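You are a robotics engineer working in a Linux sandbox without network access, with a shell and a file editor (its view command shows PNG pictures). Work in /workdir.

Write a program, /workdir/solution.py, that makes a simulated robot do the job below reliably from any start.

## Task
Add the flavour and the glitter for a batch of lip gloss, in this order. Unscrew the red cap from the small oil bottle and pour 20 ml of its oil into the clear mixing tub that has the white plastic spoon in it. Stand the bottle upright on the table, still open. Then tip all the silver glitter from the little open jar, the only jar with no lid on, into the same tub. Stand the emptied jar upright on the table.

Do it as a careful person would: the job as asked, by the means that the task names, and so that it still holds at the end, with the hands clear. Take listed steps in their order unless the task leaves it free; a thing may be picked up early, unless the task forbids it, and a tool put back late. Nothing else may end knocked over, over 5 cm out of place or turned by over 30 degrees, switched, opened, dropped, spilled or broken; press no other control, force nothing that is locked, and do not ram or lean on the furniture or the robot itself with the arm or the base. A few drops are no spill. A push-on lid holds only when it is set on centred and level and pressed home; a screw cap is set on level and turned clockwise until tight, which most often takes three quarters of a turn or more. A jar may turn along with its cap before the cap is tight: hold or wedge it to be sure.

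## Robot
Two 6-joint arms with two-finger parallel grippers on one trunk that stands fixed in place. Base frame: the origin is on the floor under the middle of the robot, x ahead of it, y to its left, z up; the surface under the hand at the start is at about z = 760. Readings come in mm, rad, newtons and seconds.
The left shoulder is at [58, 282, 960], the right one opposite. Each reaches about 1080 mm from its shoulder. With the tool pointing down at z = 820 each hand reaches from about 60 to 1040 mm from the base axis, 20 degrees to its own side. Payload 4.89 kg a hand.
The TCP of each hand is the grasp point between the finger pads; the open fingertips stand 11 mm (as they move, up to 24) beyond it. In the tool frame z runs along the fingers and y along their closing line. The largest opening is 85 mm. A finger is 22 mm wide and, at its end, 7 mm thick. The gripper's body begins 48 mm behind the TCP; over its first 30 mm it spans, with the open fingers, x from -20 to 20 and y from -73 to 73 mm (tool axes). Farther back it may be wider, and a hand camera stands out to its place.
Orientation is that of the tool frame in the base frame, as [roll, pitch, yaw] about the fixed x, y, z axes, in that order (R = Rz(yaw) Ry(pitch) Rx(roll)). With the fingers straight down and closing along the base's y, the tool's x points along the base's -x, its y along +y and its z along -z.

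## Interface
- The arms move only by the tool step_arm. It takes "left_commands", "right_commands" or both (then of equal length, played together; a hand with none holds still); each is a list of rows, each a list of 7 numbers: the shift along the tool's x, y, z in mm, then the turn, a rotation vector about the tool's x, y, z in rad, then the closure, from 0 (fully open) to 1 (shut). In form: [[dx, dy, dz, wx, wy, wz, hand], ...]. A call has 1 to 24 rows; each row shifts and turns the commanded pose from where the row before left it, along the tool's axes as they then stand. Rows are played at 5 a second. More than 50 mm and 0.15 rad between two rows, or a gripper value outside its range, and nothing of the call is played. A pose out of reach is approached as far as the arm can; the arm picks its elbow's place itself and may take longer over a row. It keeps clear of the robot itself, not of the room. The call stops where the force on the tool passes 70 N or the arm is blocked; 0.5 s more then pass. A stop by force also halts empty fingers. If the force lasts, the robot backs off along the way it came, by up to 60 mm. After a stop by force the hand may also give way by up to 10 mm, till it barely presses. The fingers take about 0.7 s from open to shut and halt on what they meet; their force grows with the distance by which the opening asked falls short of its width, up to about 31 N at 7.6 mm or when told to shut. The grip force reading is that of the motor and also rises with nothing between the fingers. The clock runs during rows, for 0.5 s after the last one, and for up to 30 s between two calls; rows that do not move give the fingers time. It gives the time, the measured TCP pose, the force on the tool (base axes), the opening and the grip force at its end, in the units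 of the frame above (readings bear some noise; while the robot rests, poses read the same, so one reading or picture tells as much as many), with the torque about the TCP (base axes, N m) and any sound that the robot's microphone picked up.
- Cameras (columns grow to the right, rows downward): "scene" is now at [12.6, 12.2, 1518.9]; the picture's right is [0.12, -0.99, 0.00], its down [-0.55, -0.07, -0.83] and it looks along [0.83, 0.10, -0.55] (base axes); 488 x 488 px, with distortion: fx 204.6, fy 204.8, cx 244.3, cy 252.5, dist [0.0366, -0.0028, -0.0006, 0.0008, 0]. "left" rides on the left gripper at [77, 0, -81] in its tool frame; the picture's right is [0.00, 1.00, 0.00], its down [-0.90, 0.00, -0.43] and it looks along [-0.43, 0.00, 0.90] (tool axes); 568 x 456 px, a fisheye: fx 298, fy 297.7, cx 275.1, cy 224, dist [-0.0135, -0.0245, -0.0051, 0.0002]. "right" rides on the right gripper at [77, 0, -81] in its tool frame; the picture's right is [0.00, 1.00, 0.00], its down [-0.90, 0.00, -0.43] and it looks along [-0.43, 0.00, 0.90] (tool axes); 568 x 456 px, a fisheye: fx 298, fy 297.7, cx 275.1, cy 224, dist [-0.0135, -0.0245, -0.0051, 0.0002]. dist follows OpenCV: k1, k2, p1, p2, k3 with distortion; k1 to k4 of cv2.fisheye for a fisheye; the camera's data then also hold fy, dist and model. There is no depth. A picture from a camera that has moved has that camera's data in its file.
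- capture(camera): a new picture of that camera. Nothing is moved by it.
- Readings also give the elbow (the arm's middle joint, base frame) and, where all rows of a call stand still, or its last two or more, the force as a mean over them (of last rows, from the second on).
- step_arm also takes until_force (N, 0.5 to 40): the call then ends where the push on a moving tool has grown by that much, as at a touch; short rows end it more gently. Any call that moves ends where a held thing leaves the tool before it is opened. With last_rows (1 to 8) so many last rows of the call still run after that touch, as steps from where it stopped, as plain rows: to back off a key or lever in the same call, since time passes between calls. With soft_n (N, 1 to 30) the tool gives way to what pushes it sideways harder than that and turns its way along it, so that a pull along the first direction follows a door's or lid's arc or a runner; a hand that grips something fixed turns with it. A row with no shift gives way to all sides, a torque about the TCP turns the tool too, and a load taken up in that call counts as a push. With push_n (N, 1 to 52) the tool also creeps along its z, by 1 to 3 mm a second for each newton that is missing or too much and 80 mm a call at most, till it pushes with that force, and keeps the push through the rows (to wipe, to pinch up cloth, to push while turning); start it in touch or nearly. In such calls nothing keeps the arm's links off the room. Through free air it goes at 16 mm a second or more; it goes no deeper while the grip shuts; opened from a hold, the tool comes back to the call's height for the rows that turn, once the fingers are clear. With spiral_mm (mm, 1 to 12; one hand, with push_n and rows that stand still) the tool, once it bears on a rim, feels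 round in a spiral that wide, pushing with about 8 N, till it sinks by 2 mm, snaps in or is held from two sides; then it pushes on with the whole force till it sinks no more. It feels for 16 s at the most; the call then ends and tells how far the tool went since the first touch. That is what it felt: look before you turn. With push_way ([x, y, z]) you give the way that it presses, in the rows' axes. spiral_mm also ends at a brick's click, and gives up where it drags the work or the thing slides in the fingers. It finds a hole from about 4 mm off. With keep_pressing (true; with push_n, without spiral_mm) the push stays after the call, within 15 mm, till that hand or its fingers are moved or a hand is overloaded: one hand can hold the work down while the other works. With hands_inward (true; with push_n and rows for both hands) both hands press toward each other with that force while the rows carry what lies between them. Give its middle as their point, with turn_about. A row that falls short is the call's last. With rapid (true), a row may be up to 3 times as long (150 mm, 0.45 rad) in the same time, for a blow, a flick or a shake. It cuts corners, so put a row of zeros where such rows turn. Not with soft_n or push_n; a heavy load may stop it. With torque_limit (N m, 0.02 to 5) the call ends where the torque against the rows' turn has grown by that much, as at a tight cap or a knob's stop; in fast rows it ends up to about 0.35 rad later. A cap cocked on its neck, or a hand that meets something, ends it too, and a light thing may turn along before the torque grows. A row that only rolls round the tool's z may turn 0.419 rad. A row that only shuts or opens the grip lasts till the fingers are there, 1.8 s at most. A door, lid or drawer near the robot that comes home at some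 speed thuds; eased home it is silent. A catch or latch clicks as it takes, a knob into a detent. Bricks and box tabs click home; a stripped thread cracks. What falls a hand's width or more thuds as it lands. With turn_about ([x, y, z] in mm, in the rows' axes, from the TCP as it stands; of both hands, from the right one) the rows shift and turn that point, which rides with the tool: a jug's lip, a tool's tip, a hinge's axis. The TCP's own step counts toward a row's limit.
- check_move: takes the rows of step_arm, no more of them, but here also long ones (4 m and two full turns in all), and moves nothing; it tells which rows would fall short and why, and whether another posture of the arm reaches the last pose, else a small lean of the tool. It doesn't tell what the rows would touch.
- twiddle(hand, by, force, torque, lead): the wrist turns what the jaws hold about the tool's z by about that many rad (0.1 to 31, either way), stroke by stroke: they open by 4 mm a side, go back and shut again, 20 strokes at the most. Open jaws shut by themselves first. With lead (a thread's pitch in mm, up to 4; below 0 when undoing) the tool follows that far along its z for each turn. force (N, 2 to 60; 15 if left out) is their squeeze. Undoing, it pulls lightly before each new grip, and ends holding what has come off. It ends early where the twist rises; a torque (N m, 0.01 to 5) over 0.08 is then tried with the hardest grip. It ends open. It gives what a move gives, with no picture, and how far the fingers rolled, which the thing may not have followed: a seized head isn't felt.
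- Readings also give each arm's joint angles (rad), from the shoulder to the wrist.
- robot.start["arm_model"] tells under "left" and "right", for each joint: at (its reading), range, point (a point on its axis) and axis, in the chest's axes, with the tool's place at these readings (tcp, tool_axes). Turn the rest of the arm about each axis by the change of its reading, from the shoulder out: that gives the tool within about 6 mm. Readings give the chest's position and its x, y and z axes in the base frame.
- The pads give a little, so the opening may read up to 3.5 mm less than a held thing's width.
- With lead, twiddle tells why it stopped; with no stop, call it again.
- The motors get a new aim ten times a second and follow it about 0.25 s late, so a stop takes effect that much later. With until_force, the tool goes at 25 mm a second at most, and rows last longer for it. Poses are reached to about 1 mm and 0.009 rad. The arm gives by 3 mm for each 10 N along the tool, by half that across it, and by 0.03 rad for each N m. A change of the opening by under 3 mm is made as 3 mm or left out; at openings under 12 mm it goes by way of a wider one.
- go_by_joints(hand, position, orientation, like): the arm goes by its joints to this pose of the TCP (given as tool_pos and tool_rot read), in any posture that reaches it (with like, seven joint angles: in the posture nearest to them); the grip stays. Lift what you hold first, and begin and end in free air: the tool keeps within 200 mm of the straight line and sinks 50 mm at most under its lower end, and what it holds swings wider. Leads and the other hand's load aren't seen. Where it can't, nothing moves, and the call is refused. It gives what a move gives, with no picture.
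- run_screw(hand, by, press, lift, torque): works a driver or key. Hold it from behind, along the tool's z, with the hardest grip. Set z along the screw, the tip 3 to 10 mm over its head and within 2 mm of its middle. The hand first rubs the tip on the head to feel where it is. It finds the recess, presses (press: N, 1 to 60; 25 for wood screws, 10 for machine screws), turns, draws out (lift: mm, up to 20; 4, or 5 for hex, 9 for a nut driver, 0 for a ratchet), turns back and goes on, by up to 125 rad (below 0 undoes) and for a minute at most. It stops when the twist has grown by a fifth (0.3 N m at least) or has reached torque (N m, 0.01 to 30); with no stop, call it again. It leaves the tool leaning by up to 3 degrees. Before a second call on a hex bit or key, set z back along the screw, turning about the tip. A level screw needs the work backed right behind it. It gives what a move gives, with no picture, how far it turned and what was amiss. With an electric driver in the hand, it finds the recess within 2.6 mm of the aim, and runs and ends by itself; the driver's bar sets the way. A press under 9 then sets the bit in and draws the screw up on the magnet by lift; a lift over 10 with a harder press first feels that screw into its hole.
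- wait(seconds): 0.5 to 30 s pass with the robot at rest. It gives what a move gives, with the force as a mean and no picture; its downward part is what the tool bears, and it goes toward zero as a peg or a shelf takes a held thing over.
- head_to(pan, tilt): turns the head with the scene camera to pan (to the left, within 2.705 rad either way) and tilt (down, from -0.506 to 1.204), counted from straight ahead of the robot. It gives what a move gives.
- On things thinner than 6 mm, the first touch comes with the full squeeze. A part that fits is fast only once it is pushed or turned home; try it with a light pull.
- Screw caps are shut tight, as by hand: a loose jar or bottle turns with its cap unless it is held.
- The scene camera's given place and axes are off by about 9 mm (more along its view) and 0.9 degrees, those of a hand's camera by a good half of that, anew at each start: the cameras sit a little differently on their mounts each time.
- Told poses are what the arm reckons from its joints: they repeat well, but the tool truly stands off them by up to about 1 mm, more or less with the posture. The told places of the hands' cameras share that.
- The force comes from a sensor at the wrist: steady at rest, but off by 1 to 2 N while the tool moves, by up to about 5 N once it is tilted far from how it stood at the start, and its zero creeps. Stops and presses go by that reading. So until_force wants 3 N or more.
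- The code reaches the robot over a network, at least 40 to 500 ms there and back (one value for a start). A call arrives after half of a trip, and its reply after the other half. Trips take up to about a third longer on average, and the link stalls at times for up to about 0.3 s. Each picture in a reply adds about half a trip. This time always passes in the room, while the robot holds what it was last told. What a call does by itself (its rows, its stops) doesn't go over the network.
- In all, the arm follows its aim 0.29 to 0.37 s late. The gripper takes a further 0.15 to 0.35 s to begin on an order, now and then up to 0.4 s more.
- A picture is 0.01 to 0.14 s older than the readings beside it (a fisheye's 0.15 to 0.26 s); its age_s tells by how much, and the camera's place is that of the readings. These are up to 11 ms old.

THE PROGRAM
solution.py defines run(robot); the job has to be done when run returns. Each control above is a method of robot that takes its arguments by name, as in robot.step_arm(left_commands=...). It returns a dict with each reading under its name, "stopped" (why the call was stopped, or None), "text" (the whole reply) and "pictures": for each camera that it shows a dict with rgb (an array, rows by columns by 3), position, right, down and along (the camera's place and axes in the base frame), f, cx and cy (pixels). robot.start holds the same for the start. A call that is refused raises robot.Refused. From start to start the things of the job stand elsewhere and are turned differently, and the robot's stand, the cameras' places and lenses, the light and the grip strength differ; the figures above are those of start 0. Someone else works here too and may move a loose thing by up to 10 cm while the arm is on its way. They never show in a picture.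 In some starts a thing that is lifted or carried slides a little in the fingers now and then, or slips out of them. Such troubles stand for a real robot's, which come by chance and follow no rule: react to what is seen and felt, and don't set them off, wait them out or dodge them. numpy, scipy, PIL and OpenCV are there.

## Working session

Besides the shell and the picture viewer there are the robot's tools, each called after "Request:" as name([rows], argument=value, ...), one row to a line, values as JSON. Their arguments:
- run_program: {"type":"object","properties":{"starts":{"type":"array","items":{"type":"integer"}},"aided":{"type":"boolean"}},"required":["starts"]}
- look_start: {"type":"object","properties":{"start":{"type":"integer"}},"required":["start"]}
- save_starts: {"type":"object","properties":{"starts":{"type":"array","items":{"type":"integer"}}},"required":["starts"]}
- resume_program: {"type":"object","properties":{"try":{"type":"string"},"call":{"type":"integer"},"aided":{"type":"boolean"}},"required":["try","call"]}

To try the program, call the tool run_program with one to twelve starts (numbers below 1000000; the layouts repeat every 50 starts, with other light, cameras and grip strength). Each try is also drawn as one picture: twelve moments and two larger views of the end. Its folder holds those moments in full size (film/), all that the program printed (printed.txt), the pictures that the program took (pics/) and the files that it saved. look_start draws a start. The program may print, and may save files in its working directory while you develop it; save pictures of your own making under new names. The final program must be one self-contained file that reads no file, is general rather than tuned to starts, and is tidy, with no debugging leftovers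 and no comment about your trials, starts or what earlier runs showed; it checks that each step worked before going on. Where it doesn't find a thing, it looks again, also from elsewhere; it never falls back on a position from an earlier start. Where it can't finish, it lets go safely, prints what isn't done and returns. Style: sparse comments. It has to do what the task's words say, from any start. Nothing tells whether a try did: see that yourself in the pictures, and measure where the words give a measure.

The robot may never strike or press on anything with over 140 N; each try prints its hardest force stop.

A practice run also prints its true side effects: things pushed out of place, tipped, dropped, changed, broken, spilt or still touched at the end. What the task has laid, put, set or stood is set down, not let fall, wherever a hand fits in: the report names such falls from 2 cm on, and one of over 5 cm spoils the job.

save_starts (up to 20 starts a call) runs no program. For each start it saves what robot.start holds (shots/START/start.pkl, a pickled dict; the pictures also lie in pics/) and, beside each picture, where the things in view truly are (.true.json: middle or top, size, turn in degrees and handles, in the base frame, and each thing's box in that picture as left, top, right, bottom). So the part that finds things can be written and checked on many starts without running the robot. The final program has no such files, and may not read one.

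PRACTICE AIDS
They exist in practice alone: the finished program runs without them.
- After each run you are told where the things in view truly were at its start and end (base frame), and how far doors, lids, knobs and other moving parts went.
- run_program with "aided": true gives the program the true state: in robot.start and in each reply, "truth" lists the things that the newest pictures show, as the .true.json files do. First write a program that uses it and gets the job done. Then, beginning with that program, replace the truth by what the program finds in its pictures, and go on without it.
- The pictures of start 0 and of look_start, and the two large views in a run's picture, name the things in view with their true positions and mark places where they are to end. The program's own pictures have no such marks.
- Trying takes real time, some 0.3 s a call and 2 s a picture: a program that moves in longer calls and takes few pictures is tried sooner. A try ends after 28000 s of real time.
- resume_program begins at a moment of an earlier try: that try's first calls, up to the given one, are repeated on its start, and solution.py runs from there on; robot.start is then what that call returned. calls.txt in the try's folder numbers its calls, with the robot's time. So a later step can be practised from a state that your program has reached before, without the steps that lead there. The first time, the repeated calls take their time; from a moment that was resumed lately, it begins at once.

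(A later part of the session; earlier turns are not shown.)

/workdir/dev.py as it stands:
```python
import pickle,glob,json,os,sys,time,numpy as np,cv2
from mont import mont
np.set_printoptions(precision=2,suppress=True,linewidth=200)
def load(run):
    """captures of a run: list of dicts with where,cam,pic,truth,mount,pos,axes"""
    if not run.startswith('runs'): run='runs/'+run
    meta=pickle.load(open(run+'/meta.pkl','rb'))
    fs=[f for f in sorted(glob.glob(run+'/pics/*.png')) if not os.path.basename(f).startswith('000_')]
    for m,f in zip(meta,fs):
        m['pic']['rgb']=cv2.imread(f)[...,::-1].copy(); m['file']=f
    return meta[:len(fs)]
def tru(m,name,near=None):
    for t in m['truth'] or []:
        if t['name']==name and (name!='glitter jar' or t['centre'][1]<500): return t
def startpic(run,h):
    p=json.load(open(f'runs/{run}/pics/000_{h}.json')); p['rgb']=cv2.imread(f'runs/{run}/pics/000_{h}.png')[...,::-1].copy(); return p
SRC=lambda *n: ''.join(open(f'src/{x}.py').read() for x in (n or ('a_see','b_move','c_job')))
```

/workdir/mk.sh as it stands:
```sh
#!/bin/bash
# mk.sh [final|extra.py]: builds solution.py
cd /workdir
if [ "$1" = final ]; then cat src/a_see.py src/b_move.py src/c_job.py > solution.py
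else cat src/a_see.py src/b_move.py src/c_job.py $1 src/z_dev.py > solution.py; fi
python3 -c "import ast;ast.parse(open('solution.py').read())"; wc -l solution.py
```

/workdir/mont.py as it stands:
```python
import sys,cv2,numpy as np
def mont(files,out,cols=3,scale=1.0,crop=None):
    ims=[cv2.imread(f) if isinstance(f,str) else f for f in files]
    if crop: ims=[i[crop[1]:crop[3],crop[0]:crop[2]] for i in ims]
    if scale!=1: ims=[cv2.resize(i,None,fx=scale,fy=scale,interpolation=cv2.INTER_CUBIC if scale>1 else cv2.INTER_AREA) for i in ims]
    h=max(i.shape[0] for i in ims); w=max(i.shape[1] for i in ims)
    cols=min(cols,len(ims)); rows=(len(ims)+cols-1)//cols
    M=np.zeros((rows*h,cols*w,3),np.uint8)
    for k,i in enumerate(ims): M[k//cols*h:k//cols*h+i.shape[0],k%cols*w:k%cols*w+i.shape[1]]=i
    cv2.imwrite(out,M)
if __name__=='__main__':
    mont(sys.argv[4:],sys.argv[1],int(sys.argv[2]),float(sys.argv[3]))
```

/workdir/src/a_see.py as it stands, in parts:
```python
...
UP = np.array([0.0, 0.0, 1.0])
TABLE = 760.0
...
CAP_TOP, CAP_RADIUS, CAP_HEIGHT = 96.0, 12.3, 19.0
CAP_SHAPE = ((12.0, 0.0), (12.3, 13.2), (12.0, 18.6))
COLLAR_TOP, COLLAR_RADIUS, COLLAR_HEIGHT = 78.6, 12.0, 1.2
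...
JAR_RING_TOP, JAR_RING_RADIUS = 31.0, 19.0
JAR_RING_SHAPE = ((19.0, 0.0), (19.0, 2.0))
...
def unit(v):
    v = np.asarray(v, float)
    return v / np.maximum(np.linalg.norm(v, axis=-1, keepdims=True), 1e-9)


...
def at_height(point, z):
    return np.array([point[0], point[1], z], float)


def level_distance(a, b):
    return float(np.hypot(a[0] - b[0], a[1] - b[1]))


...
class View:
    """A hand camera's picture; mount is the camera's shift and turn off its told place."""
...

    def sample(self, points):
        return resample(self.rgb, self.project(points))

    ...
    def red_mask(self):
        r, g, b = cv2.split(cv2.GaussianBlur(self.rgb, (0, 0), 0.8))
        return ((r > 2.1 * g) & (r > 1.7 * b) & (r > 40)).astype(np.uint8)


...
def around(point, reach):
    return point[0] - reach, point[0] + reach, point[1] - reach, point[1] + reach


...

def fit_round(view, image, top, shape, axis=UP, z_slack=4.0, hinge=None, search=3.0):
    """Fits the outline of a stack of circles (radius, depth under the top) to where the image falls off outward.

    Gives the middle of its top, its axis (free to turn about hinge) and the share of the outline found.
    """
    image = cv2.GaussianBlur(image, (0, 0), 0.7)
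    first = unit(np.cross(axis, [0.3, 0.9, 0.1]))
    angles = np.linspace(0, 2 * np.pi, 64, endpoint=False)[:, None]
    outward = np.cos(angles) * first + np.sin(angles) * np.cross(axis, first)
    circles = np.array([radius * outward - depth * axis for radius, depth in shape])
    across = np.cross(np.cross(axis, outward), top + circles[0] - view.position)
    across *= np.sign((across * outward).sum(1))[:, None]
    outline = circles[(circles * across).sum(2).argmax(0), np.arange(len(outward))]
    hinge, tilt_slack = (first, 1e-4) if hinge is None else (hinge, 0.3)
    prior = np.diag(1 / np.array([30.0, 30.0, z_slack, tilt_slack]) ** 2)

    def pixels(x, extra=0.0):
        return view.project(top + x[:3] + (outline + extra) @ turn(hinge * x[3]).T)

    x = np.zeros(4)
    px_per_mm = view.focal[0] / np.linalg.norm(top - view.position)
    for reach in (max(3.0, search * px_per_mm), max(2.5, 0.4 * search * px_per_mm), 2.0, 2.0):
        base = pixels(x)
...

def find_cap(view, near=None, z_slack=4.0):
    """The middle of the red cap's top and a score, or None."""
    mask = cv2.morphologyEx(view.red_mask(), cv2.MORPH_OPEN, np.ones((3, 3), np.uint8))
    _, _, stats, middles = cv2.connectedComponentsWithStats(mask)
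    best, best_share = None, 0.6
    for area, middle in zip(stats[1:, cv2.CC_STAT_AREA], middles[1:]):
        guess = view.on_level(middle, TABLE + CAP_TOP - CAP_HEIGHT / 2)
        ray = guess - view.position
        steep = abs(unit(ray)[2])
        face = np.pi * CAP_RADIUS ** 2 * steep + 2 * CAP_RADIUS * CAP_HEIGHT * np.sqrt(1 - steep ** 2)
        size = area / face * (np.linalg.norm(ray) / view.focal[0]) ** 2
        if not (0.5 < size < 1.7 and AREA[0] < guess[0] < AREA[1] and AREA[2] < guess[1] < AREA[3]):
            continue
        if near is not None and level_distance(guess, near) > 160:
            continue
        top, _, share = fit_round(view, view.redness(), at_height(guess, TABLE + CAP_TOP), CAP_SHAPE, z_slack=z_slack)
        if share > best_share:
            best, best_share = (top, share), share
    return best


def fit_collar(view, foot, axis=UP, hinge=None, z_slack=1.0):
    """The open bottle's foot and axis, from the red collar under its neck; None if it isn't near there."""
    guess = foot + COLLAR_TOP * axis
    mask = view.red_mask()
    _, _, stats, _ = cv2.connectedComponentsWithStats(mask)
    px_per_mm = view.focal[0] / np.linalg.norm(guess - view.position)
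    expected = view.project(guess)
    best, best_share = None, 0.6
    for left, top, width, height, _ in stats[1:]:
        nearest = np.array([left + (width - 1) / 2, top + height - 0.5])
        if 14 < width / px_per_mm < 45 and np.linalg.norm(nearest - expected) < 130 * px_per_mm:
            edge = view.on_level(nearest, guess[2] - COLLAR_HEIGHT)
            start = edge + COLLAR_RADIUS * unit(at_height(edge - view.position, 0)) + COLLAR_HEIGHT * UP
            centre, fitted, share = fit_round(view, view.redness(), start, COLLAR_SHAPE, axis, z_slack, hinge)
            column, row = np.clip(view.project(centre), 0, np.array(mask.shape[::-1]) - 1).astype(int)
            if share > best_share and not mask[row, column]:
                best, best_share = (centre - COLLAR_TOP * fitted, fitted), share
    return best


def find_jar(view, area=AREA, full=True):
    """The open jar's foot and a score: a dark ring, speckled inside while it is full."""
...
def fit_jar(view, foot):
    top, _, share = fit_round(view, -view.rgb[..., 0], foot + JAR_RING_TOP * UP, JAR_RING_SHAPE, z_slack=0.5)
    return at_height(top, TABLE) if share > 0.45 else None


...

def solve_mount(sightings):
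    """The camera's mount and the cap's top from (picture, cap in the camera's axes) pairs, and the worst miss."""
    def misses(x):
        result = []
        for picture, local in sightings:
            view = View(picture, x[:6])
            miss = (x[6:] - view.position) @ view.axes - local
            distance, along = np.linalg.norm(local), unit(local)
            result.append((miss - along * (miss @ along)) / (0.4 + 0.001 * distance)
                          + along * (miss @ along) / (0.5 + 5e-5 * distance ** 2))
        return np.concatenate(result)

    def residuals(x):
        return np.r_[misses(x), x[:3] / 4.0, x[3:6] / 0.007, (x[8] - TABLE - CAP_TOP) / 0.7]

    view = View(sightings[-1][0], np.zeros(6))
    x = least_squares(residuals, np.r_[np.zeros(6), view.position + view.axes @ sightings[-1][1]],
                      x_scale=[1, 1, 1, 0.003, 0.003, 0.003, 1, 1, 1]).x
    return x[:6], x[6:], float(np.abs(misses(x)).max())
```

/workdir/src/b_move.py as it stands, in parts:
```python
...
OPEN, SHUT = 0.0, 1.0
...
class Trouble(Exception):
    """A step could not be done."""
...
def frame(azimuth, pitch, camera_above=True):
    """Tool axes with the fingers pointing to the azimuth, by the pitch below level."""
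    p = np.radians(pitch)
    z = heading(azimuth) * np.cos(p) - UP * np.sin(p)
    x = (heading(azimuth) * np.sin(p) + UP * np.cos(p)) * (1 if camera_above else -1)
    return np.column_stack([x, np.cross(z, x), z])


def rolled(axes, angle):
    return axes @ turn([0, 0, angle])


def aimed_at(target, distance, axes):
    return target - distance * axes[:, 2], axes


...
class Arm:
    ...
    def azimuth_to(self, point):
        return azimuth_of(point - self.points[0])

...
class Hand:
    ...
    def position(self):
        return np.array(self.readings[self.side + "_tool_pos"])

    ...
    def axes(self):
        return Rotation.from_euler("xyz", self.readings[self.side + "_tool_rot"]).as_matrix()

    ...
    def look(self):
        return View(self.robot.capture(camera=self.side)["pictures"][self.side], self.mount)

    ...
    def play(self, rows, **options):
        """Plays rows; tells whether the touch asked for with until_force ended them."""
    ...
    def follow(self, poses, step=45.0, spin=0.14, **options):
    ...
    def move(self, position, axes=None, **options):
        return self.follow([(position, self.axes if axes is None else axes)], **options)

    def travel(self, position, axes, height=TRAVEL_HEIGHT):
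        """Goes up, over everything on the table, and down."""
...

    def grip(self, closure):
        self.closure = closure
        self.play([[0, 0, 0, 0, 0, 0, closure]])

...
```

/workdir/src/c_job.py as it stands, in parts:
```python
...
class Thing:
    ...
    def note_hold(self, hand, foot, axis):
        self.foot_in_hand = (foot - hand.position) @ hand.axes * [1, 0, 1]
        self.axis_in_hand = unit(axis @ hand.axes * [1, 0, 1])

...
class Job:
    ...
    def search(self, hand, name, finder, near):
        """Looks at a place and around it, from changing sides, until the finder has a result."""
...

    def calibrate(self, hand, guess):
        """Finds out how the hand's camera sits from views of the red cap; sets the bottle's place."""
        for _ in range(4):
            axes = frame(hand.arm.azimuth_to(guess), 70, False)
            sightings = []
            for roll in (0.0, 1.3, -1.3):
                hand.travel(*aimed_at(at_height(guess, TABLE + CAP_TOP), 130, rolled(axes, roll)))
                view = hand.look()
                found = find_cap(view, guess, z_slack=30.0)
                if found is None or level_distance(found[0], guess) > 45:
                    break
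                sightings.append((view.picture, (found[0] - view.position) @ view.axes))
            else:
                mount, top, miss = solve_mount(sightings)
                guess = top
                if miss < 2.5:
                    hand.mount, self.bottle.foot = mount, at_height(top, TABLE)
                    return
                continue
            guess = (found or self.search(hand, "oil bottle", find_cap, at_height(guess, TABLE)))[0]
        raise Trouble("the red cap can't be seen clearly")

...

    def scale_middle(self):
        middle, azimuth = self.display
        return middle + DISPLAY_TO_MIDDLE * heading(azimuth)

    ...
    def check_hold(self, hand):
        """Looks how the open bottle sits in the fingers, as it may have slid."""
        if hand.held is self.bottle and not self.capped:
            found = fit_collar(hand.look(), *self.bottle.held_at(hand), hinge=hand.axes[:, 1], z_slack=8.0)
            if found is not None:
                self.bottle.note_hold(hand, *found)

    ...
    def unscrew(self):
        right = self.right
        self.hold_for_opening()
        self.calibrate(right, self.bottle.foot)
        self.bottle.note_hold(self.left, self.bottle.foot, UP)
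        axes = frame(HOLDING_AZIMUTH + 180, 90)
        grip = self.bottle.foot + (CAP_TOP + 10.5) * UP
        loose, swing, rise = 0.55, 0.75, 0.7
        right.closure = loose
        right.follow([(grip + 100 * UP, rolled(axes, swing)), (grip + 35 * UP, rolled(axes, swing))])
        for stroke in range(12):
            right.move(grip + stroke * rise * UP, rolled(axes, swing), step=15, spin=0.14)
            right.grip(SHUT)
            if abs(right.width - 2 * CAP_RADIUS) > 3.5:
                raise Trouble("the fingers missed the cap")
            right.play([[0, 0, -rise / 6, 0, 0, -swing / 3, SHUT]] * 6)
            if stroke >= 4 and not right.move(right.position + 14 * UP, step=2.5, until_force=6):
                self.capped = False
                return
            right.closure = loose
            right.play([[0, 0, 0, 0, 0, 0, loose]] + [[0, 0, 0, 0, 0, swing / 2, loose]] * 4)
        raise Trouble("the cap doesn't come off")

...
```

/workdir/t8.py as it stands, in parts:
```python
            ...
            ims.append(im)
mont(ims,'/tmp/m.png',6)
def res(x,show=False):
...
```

Request:
run_program(starts=[2,6,14,16], aided=true)

```text
start 2: the program ran to its end; ended at 70 s after 38 calls; force stops 0; side effects: none; picture: runs/012_start2/film.png
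truly, at the start (base frame, mm): cherry oil bottle middle [640.0, 288.0, 806.0], turned -58.0 degrees; mixing tub middle [860.0, 50.0, 799.0], turned -76.0 degrees; work table top [875.0, 0.0, 760.0], turned -90.0 degrees; glitter jar middle [691.0, -179.0, 776.0], turned -131.0 degrees; lid middle [640.0, 288.0, 849.0], turned -58.0 degrees; lid middle [600.0, -300.0, 764.0], turned -90.0 degrees
truly, at the end (base frame, mm): cherry oil bottle middle [650.0, 218.0, 806.0], turned -64.0 degrees; mixing tub middle [860.0, 50.0, 799.0], turned -76.0 degrees; work table top [875.0, 0.0, 760.0], turned -90.0 degrees; glitter jar middle [691.0, -179.0, 776.0], turned -131.0 degrees; lid middle [650.0, 218.0, 849.0], turned -64.0 degrees; plastic spoon middle [863.0, 81.0, 805.0], turned -137.0 degrees; kitchen scale tare button middle [774.0, 405.0, 779.0], slid to -0.0 (shut 0.0, open 2.0); kitchen scale middle [860.0, 460.0, 769.0], turned -90.0 degrees; blue pouch zip middle [867.0, -59.0, 768.0], turned to -0.0 degrees (shut 0.0, open 70.0); pigment pouch middle [839.0, -90.0, 768.0], turned -42.0 degrees; work towel middle [928.0, 0.0, 763.0], its own corners [[738.0, 301.0, 763.0], [738.0, -299.0, 763.0], [1119.0, -300.0, 763.0], [1118.0, 300.0, 763.0]], 100% lying open; lid middle [780.0, 700.0, 791.0], turned -87.0 degrees; glitter jar middle [780.0, 700.0, 776.0], turned -87.0 degrees; lid middle [890.0, 660.0, 849.0], turned -81.0 degrees
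truly, parts that move: kitchen scale tare button slides from 0 (shut) to 2 (open) mm: -0 at the start, -0 to -0 on the way, -0 at the end; blue pouch zip turns from 0 (shut) to 70 (open) degrees: -0 at the start, -0 to -0 on the way, -0 at the end; purple pouch zip turns from 0 (shut) to 70 (open) degrees: -0 at the start, -0 to -0 on the way, -0 at the end; red pouch zip turns from 0 (shut) to 70 (open) degrees: -0 at the start, -0 to -0 on the way, -0 at the end
Stopped: the right arm fell short of its goal. Not done: unscrew the cap, pour 20 ml of oil, stand the bottle on the table, tip in the glitter, stand the jar on the table.
While letting go: the right arm fell short of its goal.
t 69.8 weights None None tilt None

start 6: the program ran to its end; ended at 72 s after 57 calls; force stops 0; side effects: none; picture: runs/012_start6/film.png
truly, at the start (base frame, mm): cherry oil bottle middle [801.0, -38.0, 806.0], turned 178.0 degrees; mixing tub middle [960.0, 0.0, 799.0], turned -76.0 degrees; work table top [975.0, -50.0, 760.0], turned -90.0 degrees; glitter jar middle [741.0, 28.0, 776.0], turned 156.0 degrees; lid middle [700.0, -350.0, 764.0], turned -90.0 degrees; lid middle [801.0, -38.0, 849.0], turned 178.0 degrees
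truly, at the end (base frame, mm): cherry oil bottle middle [801.0, -38.0, 806.0], turned 178.0 degrees; mixing tub middle [960.0, 0.0, 799.0], turned -76.0 degrees; work table top [975.0, -50.0, 760.0], turned -90.0 degrees; glitter jar middle [741.0, 28.0, 776.0], turned 156.0 degrees; lid middle [700.0, -350.0, 764.0], turned -90.0 degrees; kitchen scale tare button middle [874.0, 355.0, 779.0], slid to -0.0 (shut 0.0, open 2.0); pigment pouch middle [911.0, -431.0, 763.0], turned -86.0 degrees
truly, parts that move: kitchen scale tare button slides from 0 (shut) to 2 (open) mm: -0 at the start, -0 to -0 on the way, -0 at the end; blue pouch zip turns from 0 (shut) to 70 (open) degrees: -0 at the start, -0 to -0 on the way, -0 at the end
Stopped: the bottle can't be gripped. Not done: unscrew the cap, pour 20 ml of oil, stand the bottle on the table, tip in the glitter, stand the jar on the table.
t 71.8 weights None None tilt None

start 14: the program ran to its end; ended at 90 s after 51 calls; force stops 0; side effects: none; picture: runs/012_start14/film.png
truly, at the start (base frame, mm): cherry oil bottle middle [648.0, -18.0, 806.0], turned 179.0 degrees; mixing tub middle [860.0, 0.0, 799.0], turned -76.0 degrees; work table top [875.0, -50.0, 760.0], turned -90.0 degrees; glitter jar middle [570.0, 52.0, 776.0], turned 145.0 degrees; lid middle [648.0, -18.0, 849.0], turned 179.0 degrees; lid middle [600.0, -350.0, 764.0], turned -90.0 degrees
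truly, at the end (base frame, mm): cherry oil bottle middle [650.0, 218.0, 806.0], turned 148.0 degrees; mixing tub middle [860.0, 0.0, 799.0], turned -76.0 degrees; work table top [875.0, -50.0, 760.0], turned -90.0 degrees; glitter jar middle [570.0, 52.0, 776.0], turned 145.0 degrees; lid middle [650.0, 218.0, 849.0], turned 148.0 degrees; kitchen scale tare button middle [774.0, 355.0, 779.0], slid to -0.0 (shut 0.0, open 2.0); plastic spoon middle [863.0, 31.0, 805.0], turned -137.0 degrees; kitchen scale middle [860.0, 410.0, 769.0], turned -90.0 degrees; lid middle [780.0, 650.0, 791.0], turned -87.0 degrees; glitter jar middle [780.0, 650.0, 776.0], turned -87.0 degrees; lid middle [890.0, 610.0, 849.0], turned -81.0 degrees; blue pouch zip middle [867.0, -109.0, 768.0], turned to -0.0 degrees (shut 0.0, open 70.0); work towel middle [928.0, -50.0, 763.0], its own corners [[738.0, 251.0, 763.0], [738.0, -349.0, 763.0], [1119.0, -350.0, 763.0], [1118.0, 250.0, 763.0]], 100% lying open; pigment pouch middle [839.0, -140.0, 768.0], turned -42.0 degrees
truly, parts that move: kitchen scale tare button slides from 0 (shut) to 2 (open) mm: -0 at the start, -0 to -0 on the way, -0 at the end; blue pouch zip turns from 0 (shut) to 70 (open) degrees: -0 at the start, -0 to -0 on the way, -0 at the end; red pouch zip turns from 0 (shut) to 70 (open) degrees: -0 at the start, -0 to -0 on the way, -0 at the end; purple pouch zip turns from 0 (shut) to 70 (open) degrees: -0 at the start, -0 to -0 on the way, -0 at the end
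Stopped: the right arm fell short of its goal. Not done: unscrew the cap, pour 20 ml of oil, stand the bottle on the table, tip in the glitter, stand the jar on the table.
While letting go: the right arm fell short of its goal.
t 89.8 weights None None tilt None

start 16: the program ran to its end; ended at 70 s after 38 calls; force stops 0; side effects: none; picture: runs/012_start16/film.png
truly, at the start (base frame, mm): cherry oil bottle middle [707.0, 275.0, 806.0], turned 93.0 degrees; mixing tub middle [960.0, -50.0, 799.0], turned -76.0 degrees; work table top [975.0, -100.0, 760.0], turned -90.0 degrees; glitter jar middle [750.0, -30.0, 776.0], turned 100.0 degrees; lid middle [707.0, 275.0, 849.0], turned 93.0 degrees
truly, at the end (base frame, mm): cherry oil bottle middle [651.0, 218.0, 806.0], turned 87.0 degrees; mixing tub middle [960.0, -50.0, 799.0], turned -76.0 degrees; work table top [975.0, -100.0, 760.0], turned -90.0 degrees; glitter jar middle [750.0, -30.0, 776.0], turned 100.0 degrees; lid middle [651.0, 218.0, 849.0], turned 87.0 degrees; kitchen scale tare button middle [874.0, 305.0, 779.0], slid to -0.0 (shut 0.0, open 2.0); kitchen scale middle [960.0, 360.0, 769.0], turned -90.0 degrees; plastic spoon middle [963.0, -19.0, 805.0], turned -137.0 degrees; lid middle [880.0, 600.0, 791.0], turned -87.0 degrees
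truly, parts that move: kitchen scale tare button slides from 0 (shut) to 2 (open) mm: -0 at the start, -0 to -0 on the way, -0 at the end; blue pouch zip turns from 0 (shut) to 70 (open) degrees: -0 at the start, -0 to -0 on the way, -0 at the end
Stopped: the right arm fell short of its goal. Not done: unscrew the cap, pour 20 ml of oil, stand the bottle on the table, tip in the glitter, stand the jar on the table.
While letting go: the right arm fell short of its goal.
t 69.9 weights None None tilt None
```

```bash
cd /workdir; tail -32 runs/012_start2/log.txt | cut -c1-200; echo; tail -n +22 runs/012_start6/log.txt | head -32 | cut -c1-150; echo;  grep -v "PIC\|=" runs/012_start14/log.txt | sed -n 10,36p | cut -c1-130
```

```text
28.4 l uncap>unscrew>hold_for_opening>take>close_in>travel n4 [508.7, 318.1, 845.8] w85.1 F[1.1, 0.0, -1.0] 
  PIC 6 left uncap>unscrew>hold_for_opening>take>close_in {'cher': ([640.0, 288.0, 806.0], 0), 'mixi': ([860.0, 50.0, 799.0], 0), 'glit': ([691.0, -179.0, 776.0], 0)}
     = find_cap (array([639.798, 287.985, 856.047]), 1.0)
30.3 l uncap>unscrew>hold_for_opening>take>close_in>move n4 [593.6, 297.8, 819.4] w85.1 F[0.8, 0.2, -1.6] 
  PIC 7 left uncap>unscrew>hold_for_opening>take>close_in {'cher': ([640.0, 288.0, 806.0], 0), 'mixi': ([860.0, 50.0, 799.0], 0), 'glit': ([780.0, 700.0, 776.0], 0)}
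     = find_cap (array([639.396, 288.455, 856.019]), 1.0)
31.8 l uncap>unscrew>hold_for_opening>take>close_in>move n2 [639.9, 288.8, 805.0] w85.1 F[0.7, 0.1, -1.7] 
  PIC 8 left uncap>unscrew>hold_for_opening>take>close_in {'cher': ([640.0, 288.0, 806.0], 0), 'mixi': ([860.0, 50.0, 799.0], 0), 'glit': ([691.0, -179.0, 776.0], 0)}
     = find_cap (array([639.552, 288.742, 855.531]), 1.0)
34.1 l uncap>unscrew>hold_for_opening>take>grip n1 [639.9, 289.0, 805.3] w34.5 F[0.6, 0.1, -1.7] 
36.3 l uncap>unscrew>hold_for_opening>stand>travel n7 [649.4, 217.2, 839.9] w34.5 F[1.9, -0.3, -1.5] 
37.5 l uncap>unscrew>hold_for_opening>stand>move n2 [650.3, 218.5, 816.4] w34.5 F[1.2, -0.9, -1.4] 
39.6 l uncap>unscrew>hold_for_opening>stand>touch_down>move n10 [650.8, 218.2, 805.5] w34.5 F[1.9, -0.8, -0.5] stopped in row 7 (left hand): the force on the tool changed by as much as was asked; the 
44.1 r uncap>unscrew>calibrate>travel n14 [621.6, 184.6, 978.3] w85.1 F[0.1, 0.5, 0.1] 
  PIC 9 right uncap>unscrew>calibrate {'cher': ([652.0, 218.0, 807.0], 0), 'mixi': ([860.0, 50.0, 799.0], 0), 'glit': ([691.0, -179.0, 776.0], 0)}
     = find_cap (array([659.685, 211.081, 856.106]), 1.0)
48.2 r uncap>unscrew>calibrate>travel n10 [619.5, 186.0, 977.4] w85.1 F[0.8, 0.4, -0.3] 
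  PIC 10 right uncap>unscrew>calibrate {'cher': ([652.0, 218.0, 807.0], 0), 'mixi': ([860.0, 50.0, 799.0], 0), 'glit': ([691.0, -179.0, 776.0], 0)}
     = find_cap (array([647.844, 207.71 , 853.618]), 0.984375)
53.1 r uncap>unscrew>calibrate>travel n19 [619.6, 186.4, 977.4] w85.1 F[0.9, 0.4, 0.0] 
  PIC 11 right uncap>unscrew>calibrate {'cher': ([652.0, 218.0, 807.0], 0), 'mixi': ([860.0, 50.0, 799.0], 0), 'glit': ([691.0, -179.0, 776.0], 0)}
     = find_cap (array([659.083, 222.669, 859.407]), 0.984375)
     = solve_mount (array([ 8.622, -0.905, -0.269,  0.001,  0.006,  0.001]), array([651.502, 216.861, 856.006]), 0.22698849619255887)
56.6 r uncap>unscrew n24 [635.1, 202.9, 971.6] w38.4 F[0.7, -0.7, 0.2] 
57.9 r let_go>grip n1 [635.1, 202.9, 971.5] w51.5 F[0.5, -0.3, 0.1] 
58.9 r let_go>park>travel n19 [634.3, 200.7, 972.6] w51.5 F[0.5, 0.2, 0.2] 
61.0 l let_go>stand>travel n6 [648.6, 218.0, 840.9] w34.5 F[2.0, -0.1, -1.7] 
62.1 l let_go>stand>move n2 [648.5, 218.7, 816.2] w34.5 F[1.3, -0.2, -1.7] 
64.3 l let_go>stand>touch_down>move n10 [648.9, 218.8, 805.1] w34.5 F[1.6, -0.4, -0.5] stopped in row 7 (left hand): the force on the tool changed by as much as was asked; the commanded pose now li
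66.0 l let_go>grip n1 [648.8, 218.8, 805.1] w84.9 F[1.1, -0.4, -1.1] 
67.4 l let_go>move n3 [576.1, 243.3, 828.7] w84.9 F[1.7, -0.8, -1.8] 
69.8 l let_go>park>travel n8 [560.3, 430.1, 1049.9] w84.9 F[1.2, 0.1, -1.7] 

21.9 l survey>calibrate>travel n19 [763.3, -10.9, 978.6] w85.0 F[-0.5, -2.4, 3.5] 
  PIC 5 left survey>calibrate {'cher': ([801.0, -38.0, 806.0], 0), 'mixi': ([960.0, 0.0, 799.0], 0), 'glit': ([741.0, 28.0, 776.0], 0)}
     = find_cap (array([795.966, -47.518, 865.91 ]), 1.0)
     = solve_mount (array([ 4.717,  3.92 , 10.704, -0.003,  0.003,  0.   ]), array([802.037, -39.421, 856.261]), 1.5128103183933042)
23.3 l survey>move n2 [763.1, -10.9, 1030.3] w85.0 F[-0.4, -1.9, 2.5] 
27.4 l survey>change_posture n0 [708.4, 18.5, 999.9] w85.0 F[-4.6, -7.6, 6.8] 
28.9 l uncap>unscrew>hold_for_opening>take>close_in>travel n4 [706.0, 19.3, 889.9] w85.0 F[-3.7, -5.7, 6.1] 
  PIC 6 left uncap>unscrew>hold_for_opening>take>close_in {'cher': ([801.0, -38.0, 806.0], 0), 'mixi': ([960.0, 0.0, 799.0], 0), 'glit': ([741.0, 28.0
     = find_cap (array([803.849, -39.069, 856.2  ]), 0.96875)
30.7 l uncap>unscrew>hold_for_opening>take>close_in>move n4 [770.4, -17.9, 834.3] w85.0 F[-2.9, -4.9, 5.7] 
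  PIC 7 left uncap>unscrew>hold_for_opening>take>close_in {'cher': ([801.0, -38.0, 806.0], 0), 'mixi': ([960.0, 0.0, 799.0], 0), 'glit': ([741.0, 28.0
     = find_cap None
32.4 l uncap>unscrew>hold_for_opening>take>close_in>move n4 [708.6, 19.9, 889.0] w85.0 F[-3.5, -5.4, 5.5] 
33.9 l uncap>unscrew>hold_for_opening>take>close_in>search>look_at>travel n4 [640.1, 62.1, 990.7] w85.0 F[-2.7, -3.6, 3.9] 
  PIC 8 left uncap>unscrew>hold_for_opening>take>close_in>search>look_at {'cher': ([801.0, -38.0, 806.0], 0), 'mixi': ([960.0, 0.0, 799.0], 0), 'glit'
     = find_cap (array([801.96 , -37.05 , 855.986]), 1.0)
35.7 l uncap>unscrew>hold_for_opening>take>close_in>travel n4 [706.9, 21.8, 889.9] w85.0 F[-3.3, -5.1, 6.0] 
  PIC 9 left uncap>unscrew>hold_for_opening>take>close_in {'cher': ([801.0, -38.0, 806.0], 0), 'mixi': ([960.0, 0.0, 799.0], 0), 'glit': ([741.0, 28.0
     = find_cap (array([804.082, -39.308, 856.228]), 0.890625)
37.5 l uncap>unscrew>hold_for_opening>take>close_in>move n4 [769.5, -18.5, 834.6] w85.0 F[-3.1, -5.6, 6.2] 
  PIC 10 left uncap>unscrew>hold_for_opening>take>close_in {'cher': ([801.0, -38.0, 806.0], 0), 'mixi': ([960.0, 0.0, 799.0], 0), 'glit': ([741.0, 28.
     = find_cap None
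39.2 l uncap>unscrew>hold_for_opening>take>close_in>move n4 [709.9, 19.5, 888.8] w85.0 F[-2.8, -5.3, 5.9] 
40.7 l uncap>unscrew>hold_for_opening>take>close_in>search>look_at>travel n4 [640.5, 62.4, 991.0] w85.0 F[-2.2, -3.8, 5.1] 
  PIC 11 left uncap>unscrew>hold_for_opening>take>close_in>search>look_at {'cher': ([801.0, -38.0, 806.0], 0), 'mixi': ([960.0, 0.0, 799.0], 0), 'glit
     = find_cap (array([803.247, -37.615, 855.998]), 1.0)
42.6 l uncap>unscrew>hold_for_opening>take>close_in>travel n4 [707.2, 21.0, 888.7] w85.0 F[-3.2, -5.6, 6.0] 
  PIC 12 left uncap>unscrew>hold_for_opening>take>close_in {'cher': ([801.0, -38.0, 806.0], 0), 'mixi': ([960.0, 0.0, 799.0], 0), 'glit': ([741.0, 28.
     = find_cap (array([803.948, -38.819, 856.227]), 0.953125)
44.3 l uncap>unscrew>hold_for_opening>take>close_in>move n4 [770.1, -17.8, 835.2] w85.0 F[-3.6, -5.2, 5.8] 
  PIC 13 left uncap>unscrew>hold_for_opening>take>close_in {'cher': ([801.0, -38.0, 806.0], 0), 'mixi': ([960.0, 0.0, 799.0], 0), 'glit': ([741.0, 28.
     = find_cap None

32.3 l uncap>unscrew>hold_for_opening>take>close_in>move n4 [604.1, -24.0, 827.9] w85.2 F[-0.6, 3.1, 1.4] 
33.7 l uncap>unscrew>hold_for_opening>take>close_in>move n2 [647.0, -18.1, 804.3] w85.2 F[-1.3, 2.9, 1.4] 
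36.7 l uncap>unscrew>hold_for_opening>take>grip n1 [647.5, -17.8, 804.3] w34.8 F[-0.2, 1.9, 1.5] 
40.2 l uncap>unscrew>hold_for_opening>take>stand>travel n13 [626.4, -93.7, 839.3] w34.8 F[-2.3, 2.5, 1.6] 
41.4 l uncap>unscrew>hold_for_opening>take>stand>move n2 [626.2, -93.8, 815.6] w34.8 F[-2.4, 1.7, 1.7] 
43.5 l uncap>unscrew>hold_for_opening>take>stand>touch_down>move n10 [626.3, -94.0, 804.7] w34.8 F[-2.6, 2.3, 3.7] stopped in row 
45.3 l uncap>unscrew>hold_for_opening>take>release>grip n1 [625.6, -94.2, 804.6] w85.2 F[-2.7, 2.8, 2.6] 
47.0 l uncap>unscrew>hold_for_opening>take>release>move n5 [533.1, -9.9, 866.8] w85.2 F[-2.2, 2.3, 1.6] 
48.5 l uncap>unscrew>hold_for_opening>take>close_in>move n2 [526.5, -4.8, 846.0] w85.2 F[-2.2, 1.4, 2.7] 
50.5 l uncap>unscrew>hold_for_opening>take>close_in>move n4 [590.6, -61.7, 819.8] w85.2 F[-3.6, 2.6, 1.9] 
51.9 l uncap>unscrew>hold_for_opening>take>close_in>move n2 [624.1, -93.3, 804.2] w85.2 F[-3.9, 3.1, 3.4] 
54.8 l uncap>unscrew>hold_for_opening>take>grip n1 [624.4, -93.0, 804.5] w34.8 F[-3.1, 2.3, 2.4] 
58.2 l uncap>unscrew>hold_for_opening>stand>travel n13 [648.3, 218.7, 840.7] w34.5 F[-3.3, 1.8, 2.1] 
59.3 l uncap>unscrew>hold_for_opening>stand>move n2 [648.9, 218.7, 814.7] w34.5 F[-2.2, 2.4, 2.2] 
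61.3 l uncap>unscrew>hold_for_opening>stand>touch_down>move n9 [649.0, 218.4, 804.4] w34.5 F[-2.5, 3.4, 2.2] stopped in row 7 (lef
65.0 r uncap>unscrew>calibrate>travel n14 [619.9, 185.2, 977.4] w85.2 F[0.0, 0.0, 0.5] 
68.1 r uncap>unscrew>calibrate>travel n10 [621.1, 185.3, 978.6] w85.2 F[0.1, 0.5, 0.7] 
72.9 r uncap>unscrew>calibrate>travel n19 [621.0, 184.9, 978.3] w85.2 F[-0.1, 0.5, 0.6] 
76.4 r uncap>unscrew n24 [636.1, 202.6, 971.6] w38.4 F[-0.1, 0.3, 0.0] 
77.7 r let_go>grip n1 [636.1, 202.5, 971.8] w51.6 F[-0.2, 0.2, -0.2] 
78.7 r let_go>park>travel n19 [635.7, 201.1, 972.5] w51.6 F[-0.6, -0.2, 0.1] 
80.9 l let_go>stand>travel n7 [647.7, 218.4, 839.5] w34.5 F[-2.4, 3.2, 2.1] 
82.1 l let_go>stand>move n2 [647.8, 218.3, 815.9] w34.5 F[-1.6, 2.2, 2.1] 
84.2 l let_go>stand>touch_down>move n10 [648.9, 218.6, 804.4] w34.5 F[-2.3, 3.2, 2.8] stopped in row 7 (left hand): the force on t
86.1 l let_go>grip n1 [648.8, 218.6, 804.4] w85.2 F[-2.0, 3.2, 2.5] 
87.4 l let_go>move n3 [576.0, 244.2, 827.8] w85.2 F[-2.6, 2.9, 2.2] 
89.8 l let_go>park>travel n8 [561.0, 430.0, 1048.9] w85.2 F[0.0, 2.9, 1.4] 
```

```bash
cd /workdir; cat > t11.py <<'E'
from dev import *
exec(SRC('a_see').replace("        if not (0.5 < size","        print('blob',area,round(size,2),guess)\n        if not (0.5 < size").replace("        if share > best_share:\n            best, best_share = (top","        print('  fit',top,share)\n        if share > best_share:\n            best, best_share = (top"))
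M=load('012_start6'); ims=[]
for i in (4,5,6):
    m=M[i]; v=View(m['pic'],m['mount']); print(find_cap(v,[801,-38],0.5))
    ims+=[m['pic']['rgb'][...,::-1]]
for i in (4,5,6): ims.append(cv2.cvtColor(View(M[i]['pic'],np.zeros(6)).red_mask()*255,cv2.COLOR_GRAY2BGR))
mont(ims,'/tmp/m.png',3,1.2,(120,60,440,330))
E
python3 t11.py
```

```text
blob 188 0.46 [ 820.43 -336.16  846.5 ]
blob 12 0.03 [ 858.93 -322.51  846.5 ]
blob 9 0.02 [ 866.76 -322.35  846.5 ]
blob 1068 1.01 [802.01 -47.32 846.5 ]
  fit [800.81 -47.7  856.03] 0.484375
None
blob 105 0.22 [ 806.83 -258.58  846.5 ]
blob 1513 0.95 [804.44 -39.48 846.5 ]
  fit [803.85 -39.07 856.2 ] 0.96875
(array([803.85, -39.07, 856.2 ]), 0.96875)
blob 117 0.12 [ 816.13 -223.86  846.5 ]
blob 5517 1.03 [804.05 -40.24 846.5 ]
  fit [803.97 -40.2  856.08] 0.359375
None
```

View /tmp/m.png

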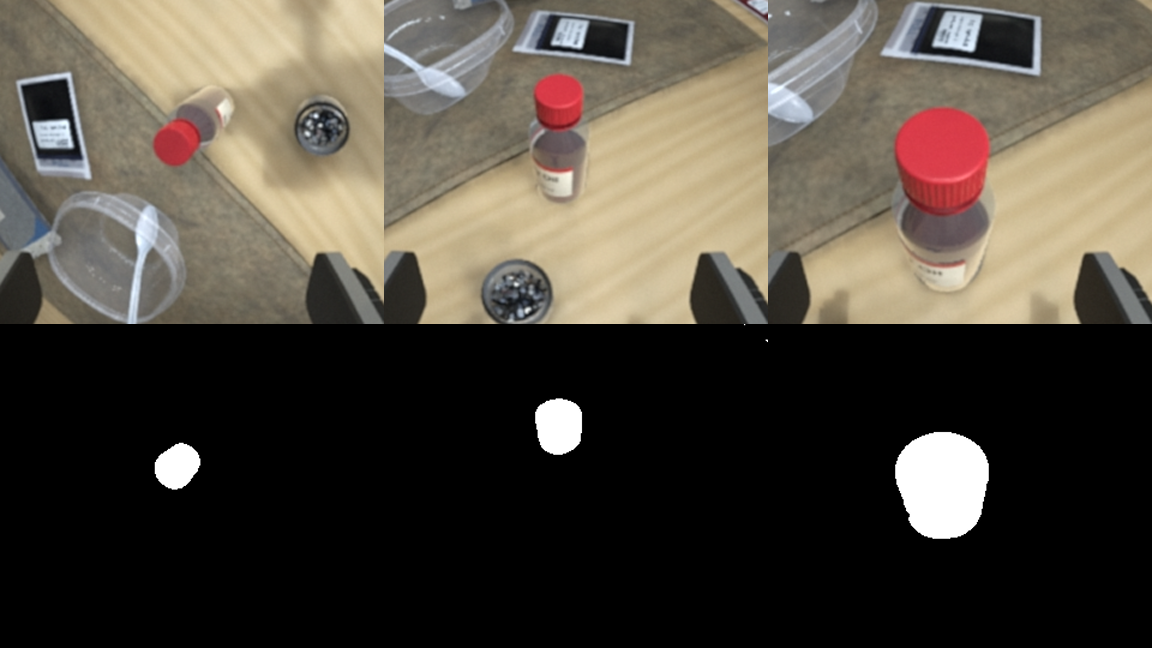

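```bash
cd /workdir; python3 - <<'E'
import re
s=open('src/a_see.py').read()
def rep(a,b,n=1):
    global s
    assert s.count(a)>=1,a
    s=s.replace(a,b)
rep("def fit_round(view, image, top, shape, axis=UP, z_slack=4.0, hinge=None, search=3.0):","def fit_round(view, image, top, shape, axis=UP, hinge=None, search=3.0):")
rep("np.array([30.0, 30.0, z_slack, tilt_slack])","np.array([15.0, 15.0, 15.0, tilt_slack])")
rep('''    def sample(self, points):''','''    def to_level(self, point, z):
        """The point, moved along its line of sight to the height z."""
        ray = point - self.position
        return self.position + ray * (z - self.position[2]) / ray[2]

    def sample(self, points):''')
rep("def find_cap(view, near=None, z_slack=4.0):","def find_cap(view, near=None):")
rep(", CAP_SHAPE, z_slack=z_slack)\n        if share > best_share:",", CAP_SHAPE)\n        if share > best_share and abs(top[2] - TABLE - CAP_TOP) < 12 + 0.06 * np.linalg.norm(ray):")
rep("def fit_collar(view, foot, axis=UP, hinge=None, z_slack=1.0):","def fit_collar(view, foot, axis=UP, hinge=None):")
rep('''    """The open bottle's foot and axis, from the red collar under its neck; None if it isn't near there."""''','''    """The middle of the open bottle's red collar and its axis; None if the bottle isn't near that foot."""''')
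rep("COLLAR_SHAPE, axis, z_slack, hinge)","COLLAR_SHAPE, axis, hinge)")
rep('''            if share > best_share and not mask[row, column]:
                best, best_share = (centre - COLLAR_TOP * fitted, fitted), share''','''            if share > best_share and not mask[row, column] and abs(centre[2] - guess[2]) < 28:
                best, best_share = (centre, fitted), share''')
rep(''', JAR_RING_SHAPE, z_slack=0.5)
    return at_height(top, TABLE) if share > 0.45 else None''',''', JAR_RING_SHAPE)
    return at_height(view.to_level(top, TABLE + JAR_RING_TOP), TABLE) if share > 0.45 else None''')
i=s.index("def solve_mount")
s=s[:i]+'''def solve_mount(sightings):
    """The camera's mount and the cap's top from (picture, cap in the camera's axes) pairs, and the worst miss."""
    def misses(mount, top, edge_bias):
        for picture, local in sightings:
            view = View(picture, mount)
            miss = (top - view.position) @ view.axes - local
            distance, along = np.linalg.norm(local), unit(local)
            mm_per_px = distance ** 2 / (view.focal[0] * CAP_RADIUS)
            yield from (miss - along * (miss @ along)) / (0.4 + 0.001 * distance)
            yield (miss @ along - edge_bias * mm_per_px) / (0.4 + 0.1 * mm_per_px)

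    def residuals(x):
        return np.r_[list(misses(x[:6], x[6:9], x[9])), x[:3] / 5, x[3:6] / 0.006, (x[8] - TABLE - CAP_TOP) / 0.7,
                     x[9] / 0.2]

    last = View(sightings[-1][0], np.zeros(6))
    x = least_squares(residuals, np.r_[np.zeros(6), last.position + last.axes @ sightings[-1][1], 0],
                      x_scale=[1, 1, 1, 0.003, 0.003, 0.003, 1, 1, 1, 0.1]).x
    return x[:6], x[6:9], float(np.abs(list(misses(x[:6], x[6:9], x[9]))).max())
'''
open('src/a_see.py','w').write(s)

s=open('src/b_move.py').read()
rep('''    def grip(self, closure):''','''    def roll(self, angle, rise=0.0, spin=0.4):
        """Rolls round the tool's z and draws back along it by the rise."""
        count = int(abs(angle) / spin) + 1
        self.play([[0, 0, -rise / count, 0, 0, angle / count, self.closure]] * count)

    def grip(self, closure):''')
open('src/b_move.py','w').write(s)

s=open('src/c_job.py').read()
i=s.index("    def calibrate("); j=s.index("    def scale_middle")
s=s[:i]+'''    def sight_cap(self, hand, guess):
        """Pictures of the cap with the camera all round it and then near; fewer where it gets lost."""
        top, sightings = at_height(guess, TABLE + CAP_TOP), []
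        hand.travel(*aimed_at(top, 130, rolled(frame(hand.arm.azimuth_to(top), 70, False), -1.3)))
        for step in range(4):
            if step in (1, 2):
                hand.roll(1.3)
            elif step == 3:
                hand.move(*aimed_at(top, 45, hand.axes))
            view = hand.look()
            found = find_cap(view, top)
            if found is None or level_distance(found[0], top) > 40:
                break
            top = view.to_level(found[0], TABLE + CAP_TOP)
            sightings.append((view.picture, (found[0] - view.position) @ view.axes))
        return sightings

    def calibrate(self, hand, guess):
        """Finds out how the hand's camera sits from views of the red cap, and where the bottle stands."""
        for _ in range(4):
            sightings = self.sight_cap(hand, guess)
            if len(sightings) == 4:
                mount, top, miss = solve_mount(sightings)
                if miss < 3:
                    hand.mount, self.bottle.foot = mount, at_height(top, TABLE)
                    return
            guess = self.search(hand, "oil bottle", find_cap, at_height(guess, TABLE))[0]
        raise Trouble("the red cap can't be seen clearly")

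    def locate(self, thing, view):
        """Where the thing stands, near where it was last; None if the picture doesn't show it there."""
        if thing is self.jar:
            found = find_jar(view, around(thing.foot, 150), full=False)
            return None if found is None else fit_jar(view, found[0])
        found = find_cap(view, thing.foot) if self.capped else fit_collar(view, thing.foot)
        level = thing.foot[2] + (CAP_TOP if self.capped else COLLAR_TOP)
        return None if found is None else at_height(view.to_level(found[0], level), thing.foot[2])

'''+s[j:]
rep('''hinge=hand.axes[:, 1], z_slack=8.0)
            if found is not None:
                self.bottle.note_hold(hand, *found)''','''hinge=hand.axes[:, 1])
            if found is not None:
                collar, axis = found
                self.bottle.note_hold(hand, collar - COLLAR_TOP * axis, axis)''')
rep('''        right.follow([(grip + 100 * UP, rolled(axes, swing)), (grip + 35 * UP, rolled(axes, swing))])
''','''        right.follow([(grip + 40 * UP, axes), (grip + 30 * UP, rolled(axes, swing))])
''')
rep("            right.play([[0, 0, -rise / 6, 0, 0, -swing / 3, SHUT]] * 6)\n","            right.roll(-2 * swing, rise, spin=0.26)\n")
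rep('''            right.closure = loose
            right.play([[0, 0, 0, 0, 0, 0, loose]] + [[0, 0, 0, 0, 0, swing / 2, loose]] * 4)
''','''            right.grip(loose)
            right.roll(2 * swing)
''')
rep("rolled(axes, swing), step=15, spin=0.14)","rolled(axes, swing), step=15)")
open('src/c_job.py','w').write(s)
E
python3 t11.py | tail -4; sed -i 's/find_cap(v,\[801,-38\],0.5)/find_cap(v,[801,-38])/' t11.py; python3 t11.py | grep -v blob; ./mk.sh
```

```text
(array([796.09, -47.58, 865.67]), 1.0)
(array([801.82, -37.94, 858.49]), 0.984375)
(array([801.07, -38.59, 859.66]), 1.0)
1104 solution.py
Traceback (most recent call last):
  File "/workdir/t11.py", line 5, in <module>
    m=M[i]; v=View(m['pic'],m['mount']); print(find_cap(v,[801,-38],0.5))
                                               ~~~~~~~~^^^^^^^^^^^^^^^^^
TypeError: find_cap() takes from 1 to 2 positional arguments but 3 were given
```

Request:
run_program(starts=[2,6,16], aided=true)

```text
start 2: the program ran to its end; ended at 239 s after 140 calls; force stops 0; side effects: none; picture: runs/013_start2/film.png
truly, at the start (base frame, mm): cherry oil bottle middle [640.0, 288.0, 806.0], turned -58.0 degrees; mixing tub middle [860.0, 50.0, 799.0], turned -76.0 degrees; work table top [875.0, 0.0, 760.0], turned -90.0 degrees; glitter jar middle [691.0, -179.0, 776.0], turned -131.0 degrees; lid middle [640.0, 288.0, 849.0], turned -58.0 degrees; lid middle [600.0, -300.0, 764.0], turned -90.0 degrees
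truly, at the end (base frame, mm): cherry oil bottle middle [693.0, 260.0, 806.0], turned -74.0 degrees; mixing tub middle [860.0, 50.0, 799.0], turned -76.0 degrees; work table top [875.0, 0.0, 760.0], turned -90.0 degrees; glitter jar middle [671.0, -134.0, 776.0], turned -129.0 degrees; lid middle [600.0, -300.0, 764.0], turned -90.0 degrees; kitchen scale tare button middle [774.0, 405.0, 779.0], slid to -0.0 (shut 0.0, open 2.0); pigment pouch middle [808.0, -488.0, 763.0], turned -93.0 degrees; pigment pouch middle [811.0, -381.0, 763.0], turned -86.0 degrees; kitchen scale middle [860.0, 460.0, 769.0], turned -90.0 degrees; purple pouch zip middle [850.0, -490.0, 763.0], turned to -0.0 degrees (shut 0.0, open 70.0); red pouch zip middle [852.0, -378.0, 763.0], turned to -0.0 degrees (shut 0.0, open 70.0); mini spatula middle [780.0, -657.0, 763.0], turned -95.0 degrees; lid middle [890.0, 660.0, 849.0], turned -81.0 degrees
truly, parts that move: kitchen scale tare button slides from 0 (shut) to 2 (open) mm: -0 at the start, -0 to -0 on the way, -0 at the end; blue pouch zip turns from 0 (shut) to 70 (open) degrees: -0 at the start, -0 to -0 on the way, -0 at the end; purple pouch zip turns from 0 (shut) to 70 (open) degrees: -0 at the start, -0 to -0 on the way, -0 at the end; red pouch zip turns from 0 (shut) to 70 (open) degrees: -0 at the start, -0 to -0 on the way, -0 at the end; filler lever turns from 0 (shut) to 50 (open) degrees: -0 at the start, -0 to -0 on the way, -0 at the end
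Oil poured: 19 g by the scale, about 21 ml.
Done.
t 238.8 weights 51 32 tilt 92.61290322580646

start 6: the program ran to its end; ended at 195 s after 127 calls; force stops 0; side effects: none; picture: runs/013_start6/film.png
truly, at the start (base frame, mm): cherry oil bottle middle [801.0, -38.0, 806.0], turned 178.0 degrees; mixing tub middle [960.0, 0.0, 799.0], turned -76.0 degrees; work table top [975.0, -50.0, 760.0], turned -90.0 degrees; glitter jar middle [741.0, 28.0, 776.0], turned 156.0 degrees; lid middle [700.0, -350.0, 764.0], turned -90.0 degrees; lid middle [801.0, -38.0, 849.0], turned 178.0 degrees
truly, at the end (base frame, mm): cherry oil bottle middle [928.0, 443.0, 824.0], turned -178.0 degrees; mixing tub middle [960.0, 0.0, 799.0], turned -76.0 degrees; work table top [975.0, -50.0, 760.0], turned -90.0 degrees; glitter jar middle [741.0, 28.0, 776.0], turned 156.0 degrees; lid middle [700.0, -350.0, 764.0], turned -90.0 degrees; kitchen scale tare button middle [874.0, 355.0, 779.0], slid to -0.0 (shut 0.0, open 2.0); pigment pouch middle [911.0, -431.0, 763.0], turned -86.0 degrees
truly, parts that move: kitchen scale tare button slides from 0 (shut) to 2 (open) mm: -0 at the start, -0 to -0 on the way, -0 at the end; blue pouch zip turns from 0 (shut) to 70 (open) degrees: -0 at the start, -0 to -0 on the way, -0 at the end; red pouch zip turns from 0 (shut) to 70 (open) degrees: -0 at the start, -0 to -0 on the way, -0 at the end; purple pouch zip turns from 0 (shut) to 70 (open) degrees: -0 at the start, -0 to -0 on the way, -0 at the end; oil pump slides from 0 (shut) to 13 (open) mm: -0 at the start, -0 to -0 on the way, -0 at the end
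Stopped: the scale's reading can't be found. Not done: pour 20 ml of oil, stand the bottle on the table, tip in the glitter, stand the jar on the table.
t 195.0 weights 52 None tilt 91.96774193548387

start 16: the program ran to its end; ended at 234 s after 140 calls; force stops 0; side effects: none; picture: runs/013_start16/film.png
truly, at the start (base frame, mm): cherry oil bottle middle [707.0, 275.0, 806.0], turned 93.0 degrees; mixing tub middle [960.0, -50.0, 799.0], turned -76.0 degrees; work table top [975.0, -100.0, 760.0], turned -90.0 degrees; glitter jar middle [750.0, -30.0, 776.0], turned 100.0 degrees; lid middle [707.0, 275.0, 849.0], turned 93.0 degrees
truly, at the end (base frame, mm): cherry oil bottle middle [652.0, 278.0, 806.0], turned 90.0 degrees; mixing tub middle [960.0, -50.0, 799.0], turned -76.0 degrees; work table top [975.0, -100.0, 760.0], turned -90.0 degrees; glitter jar middle [708.0, -56.0, 776.0], turned 99.0 degrees; lid middle [700.0, -400.0, 764.0], turned -90.0 degrees; kitchen scale tare button middle [874.0, 305.0, 779.0], slid to -0.0 (shut 0.0, open 2.0); lid middle [880.0, 600.0, 791.0], turned -87.0 degrees
truly, parts that move: kitchen scale tare button slides from 0 (shut) to 2 (open) mm: -0 at the start, -0 to -0 on the way, -0 at the end; blue pouch zip turns from 0 (shut) to 70 (open) degrees: -0 at the start, -0 to -0 on the way, -0 at the end; red pouch zip turns from 0 (shut) to 70 (open) degrees: -0 at the start, -0 to -0 on the way, -0 at the end; oil pump slides from 0 (shut) to 13 (open) mm: -0 at the start, -0 to -0 on the way, -0 at the end
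Oil poured: 19 g by the scale, about 21 ml.
Done.
t 234.3 weights 51 32 tilt 92.61290322580646
```

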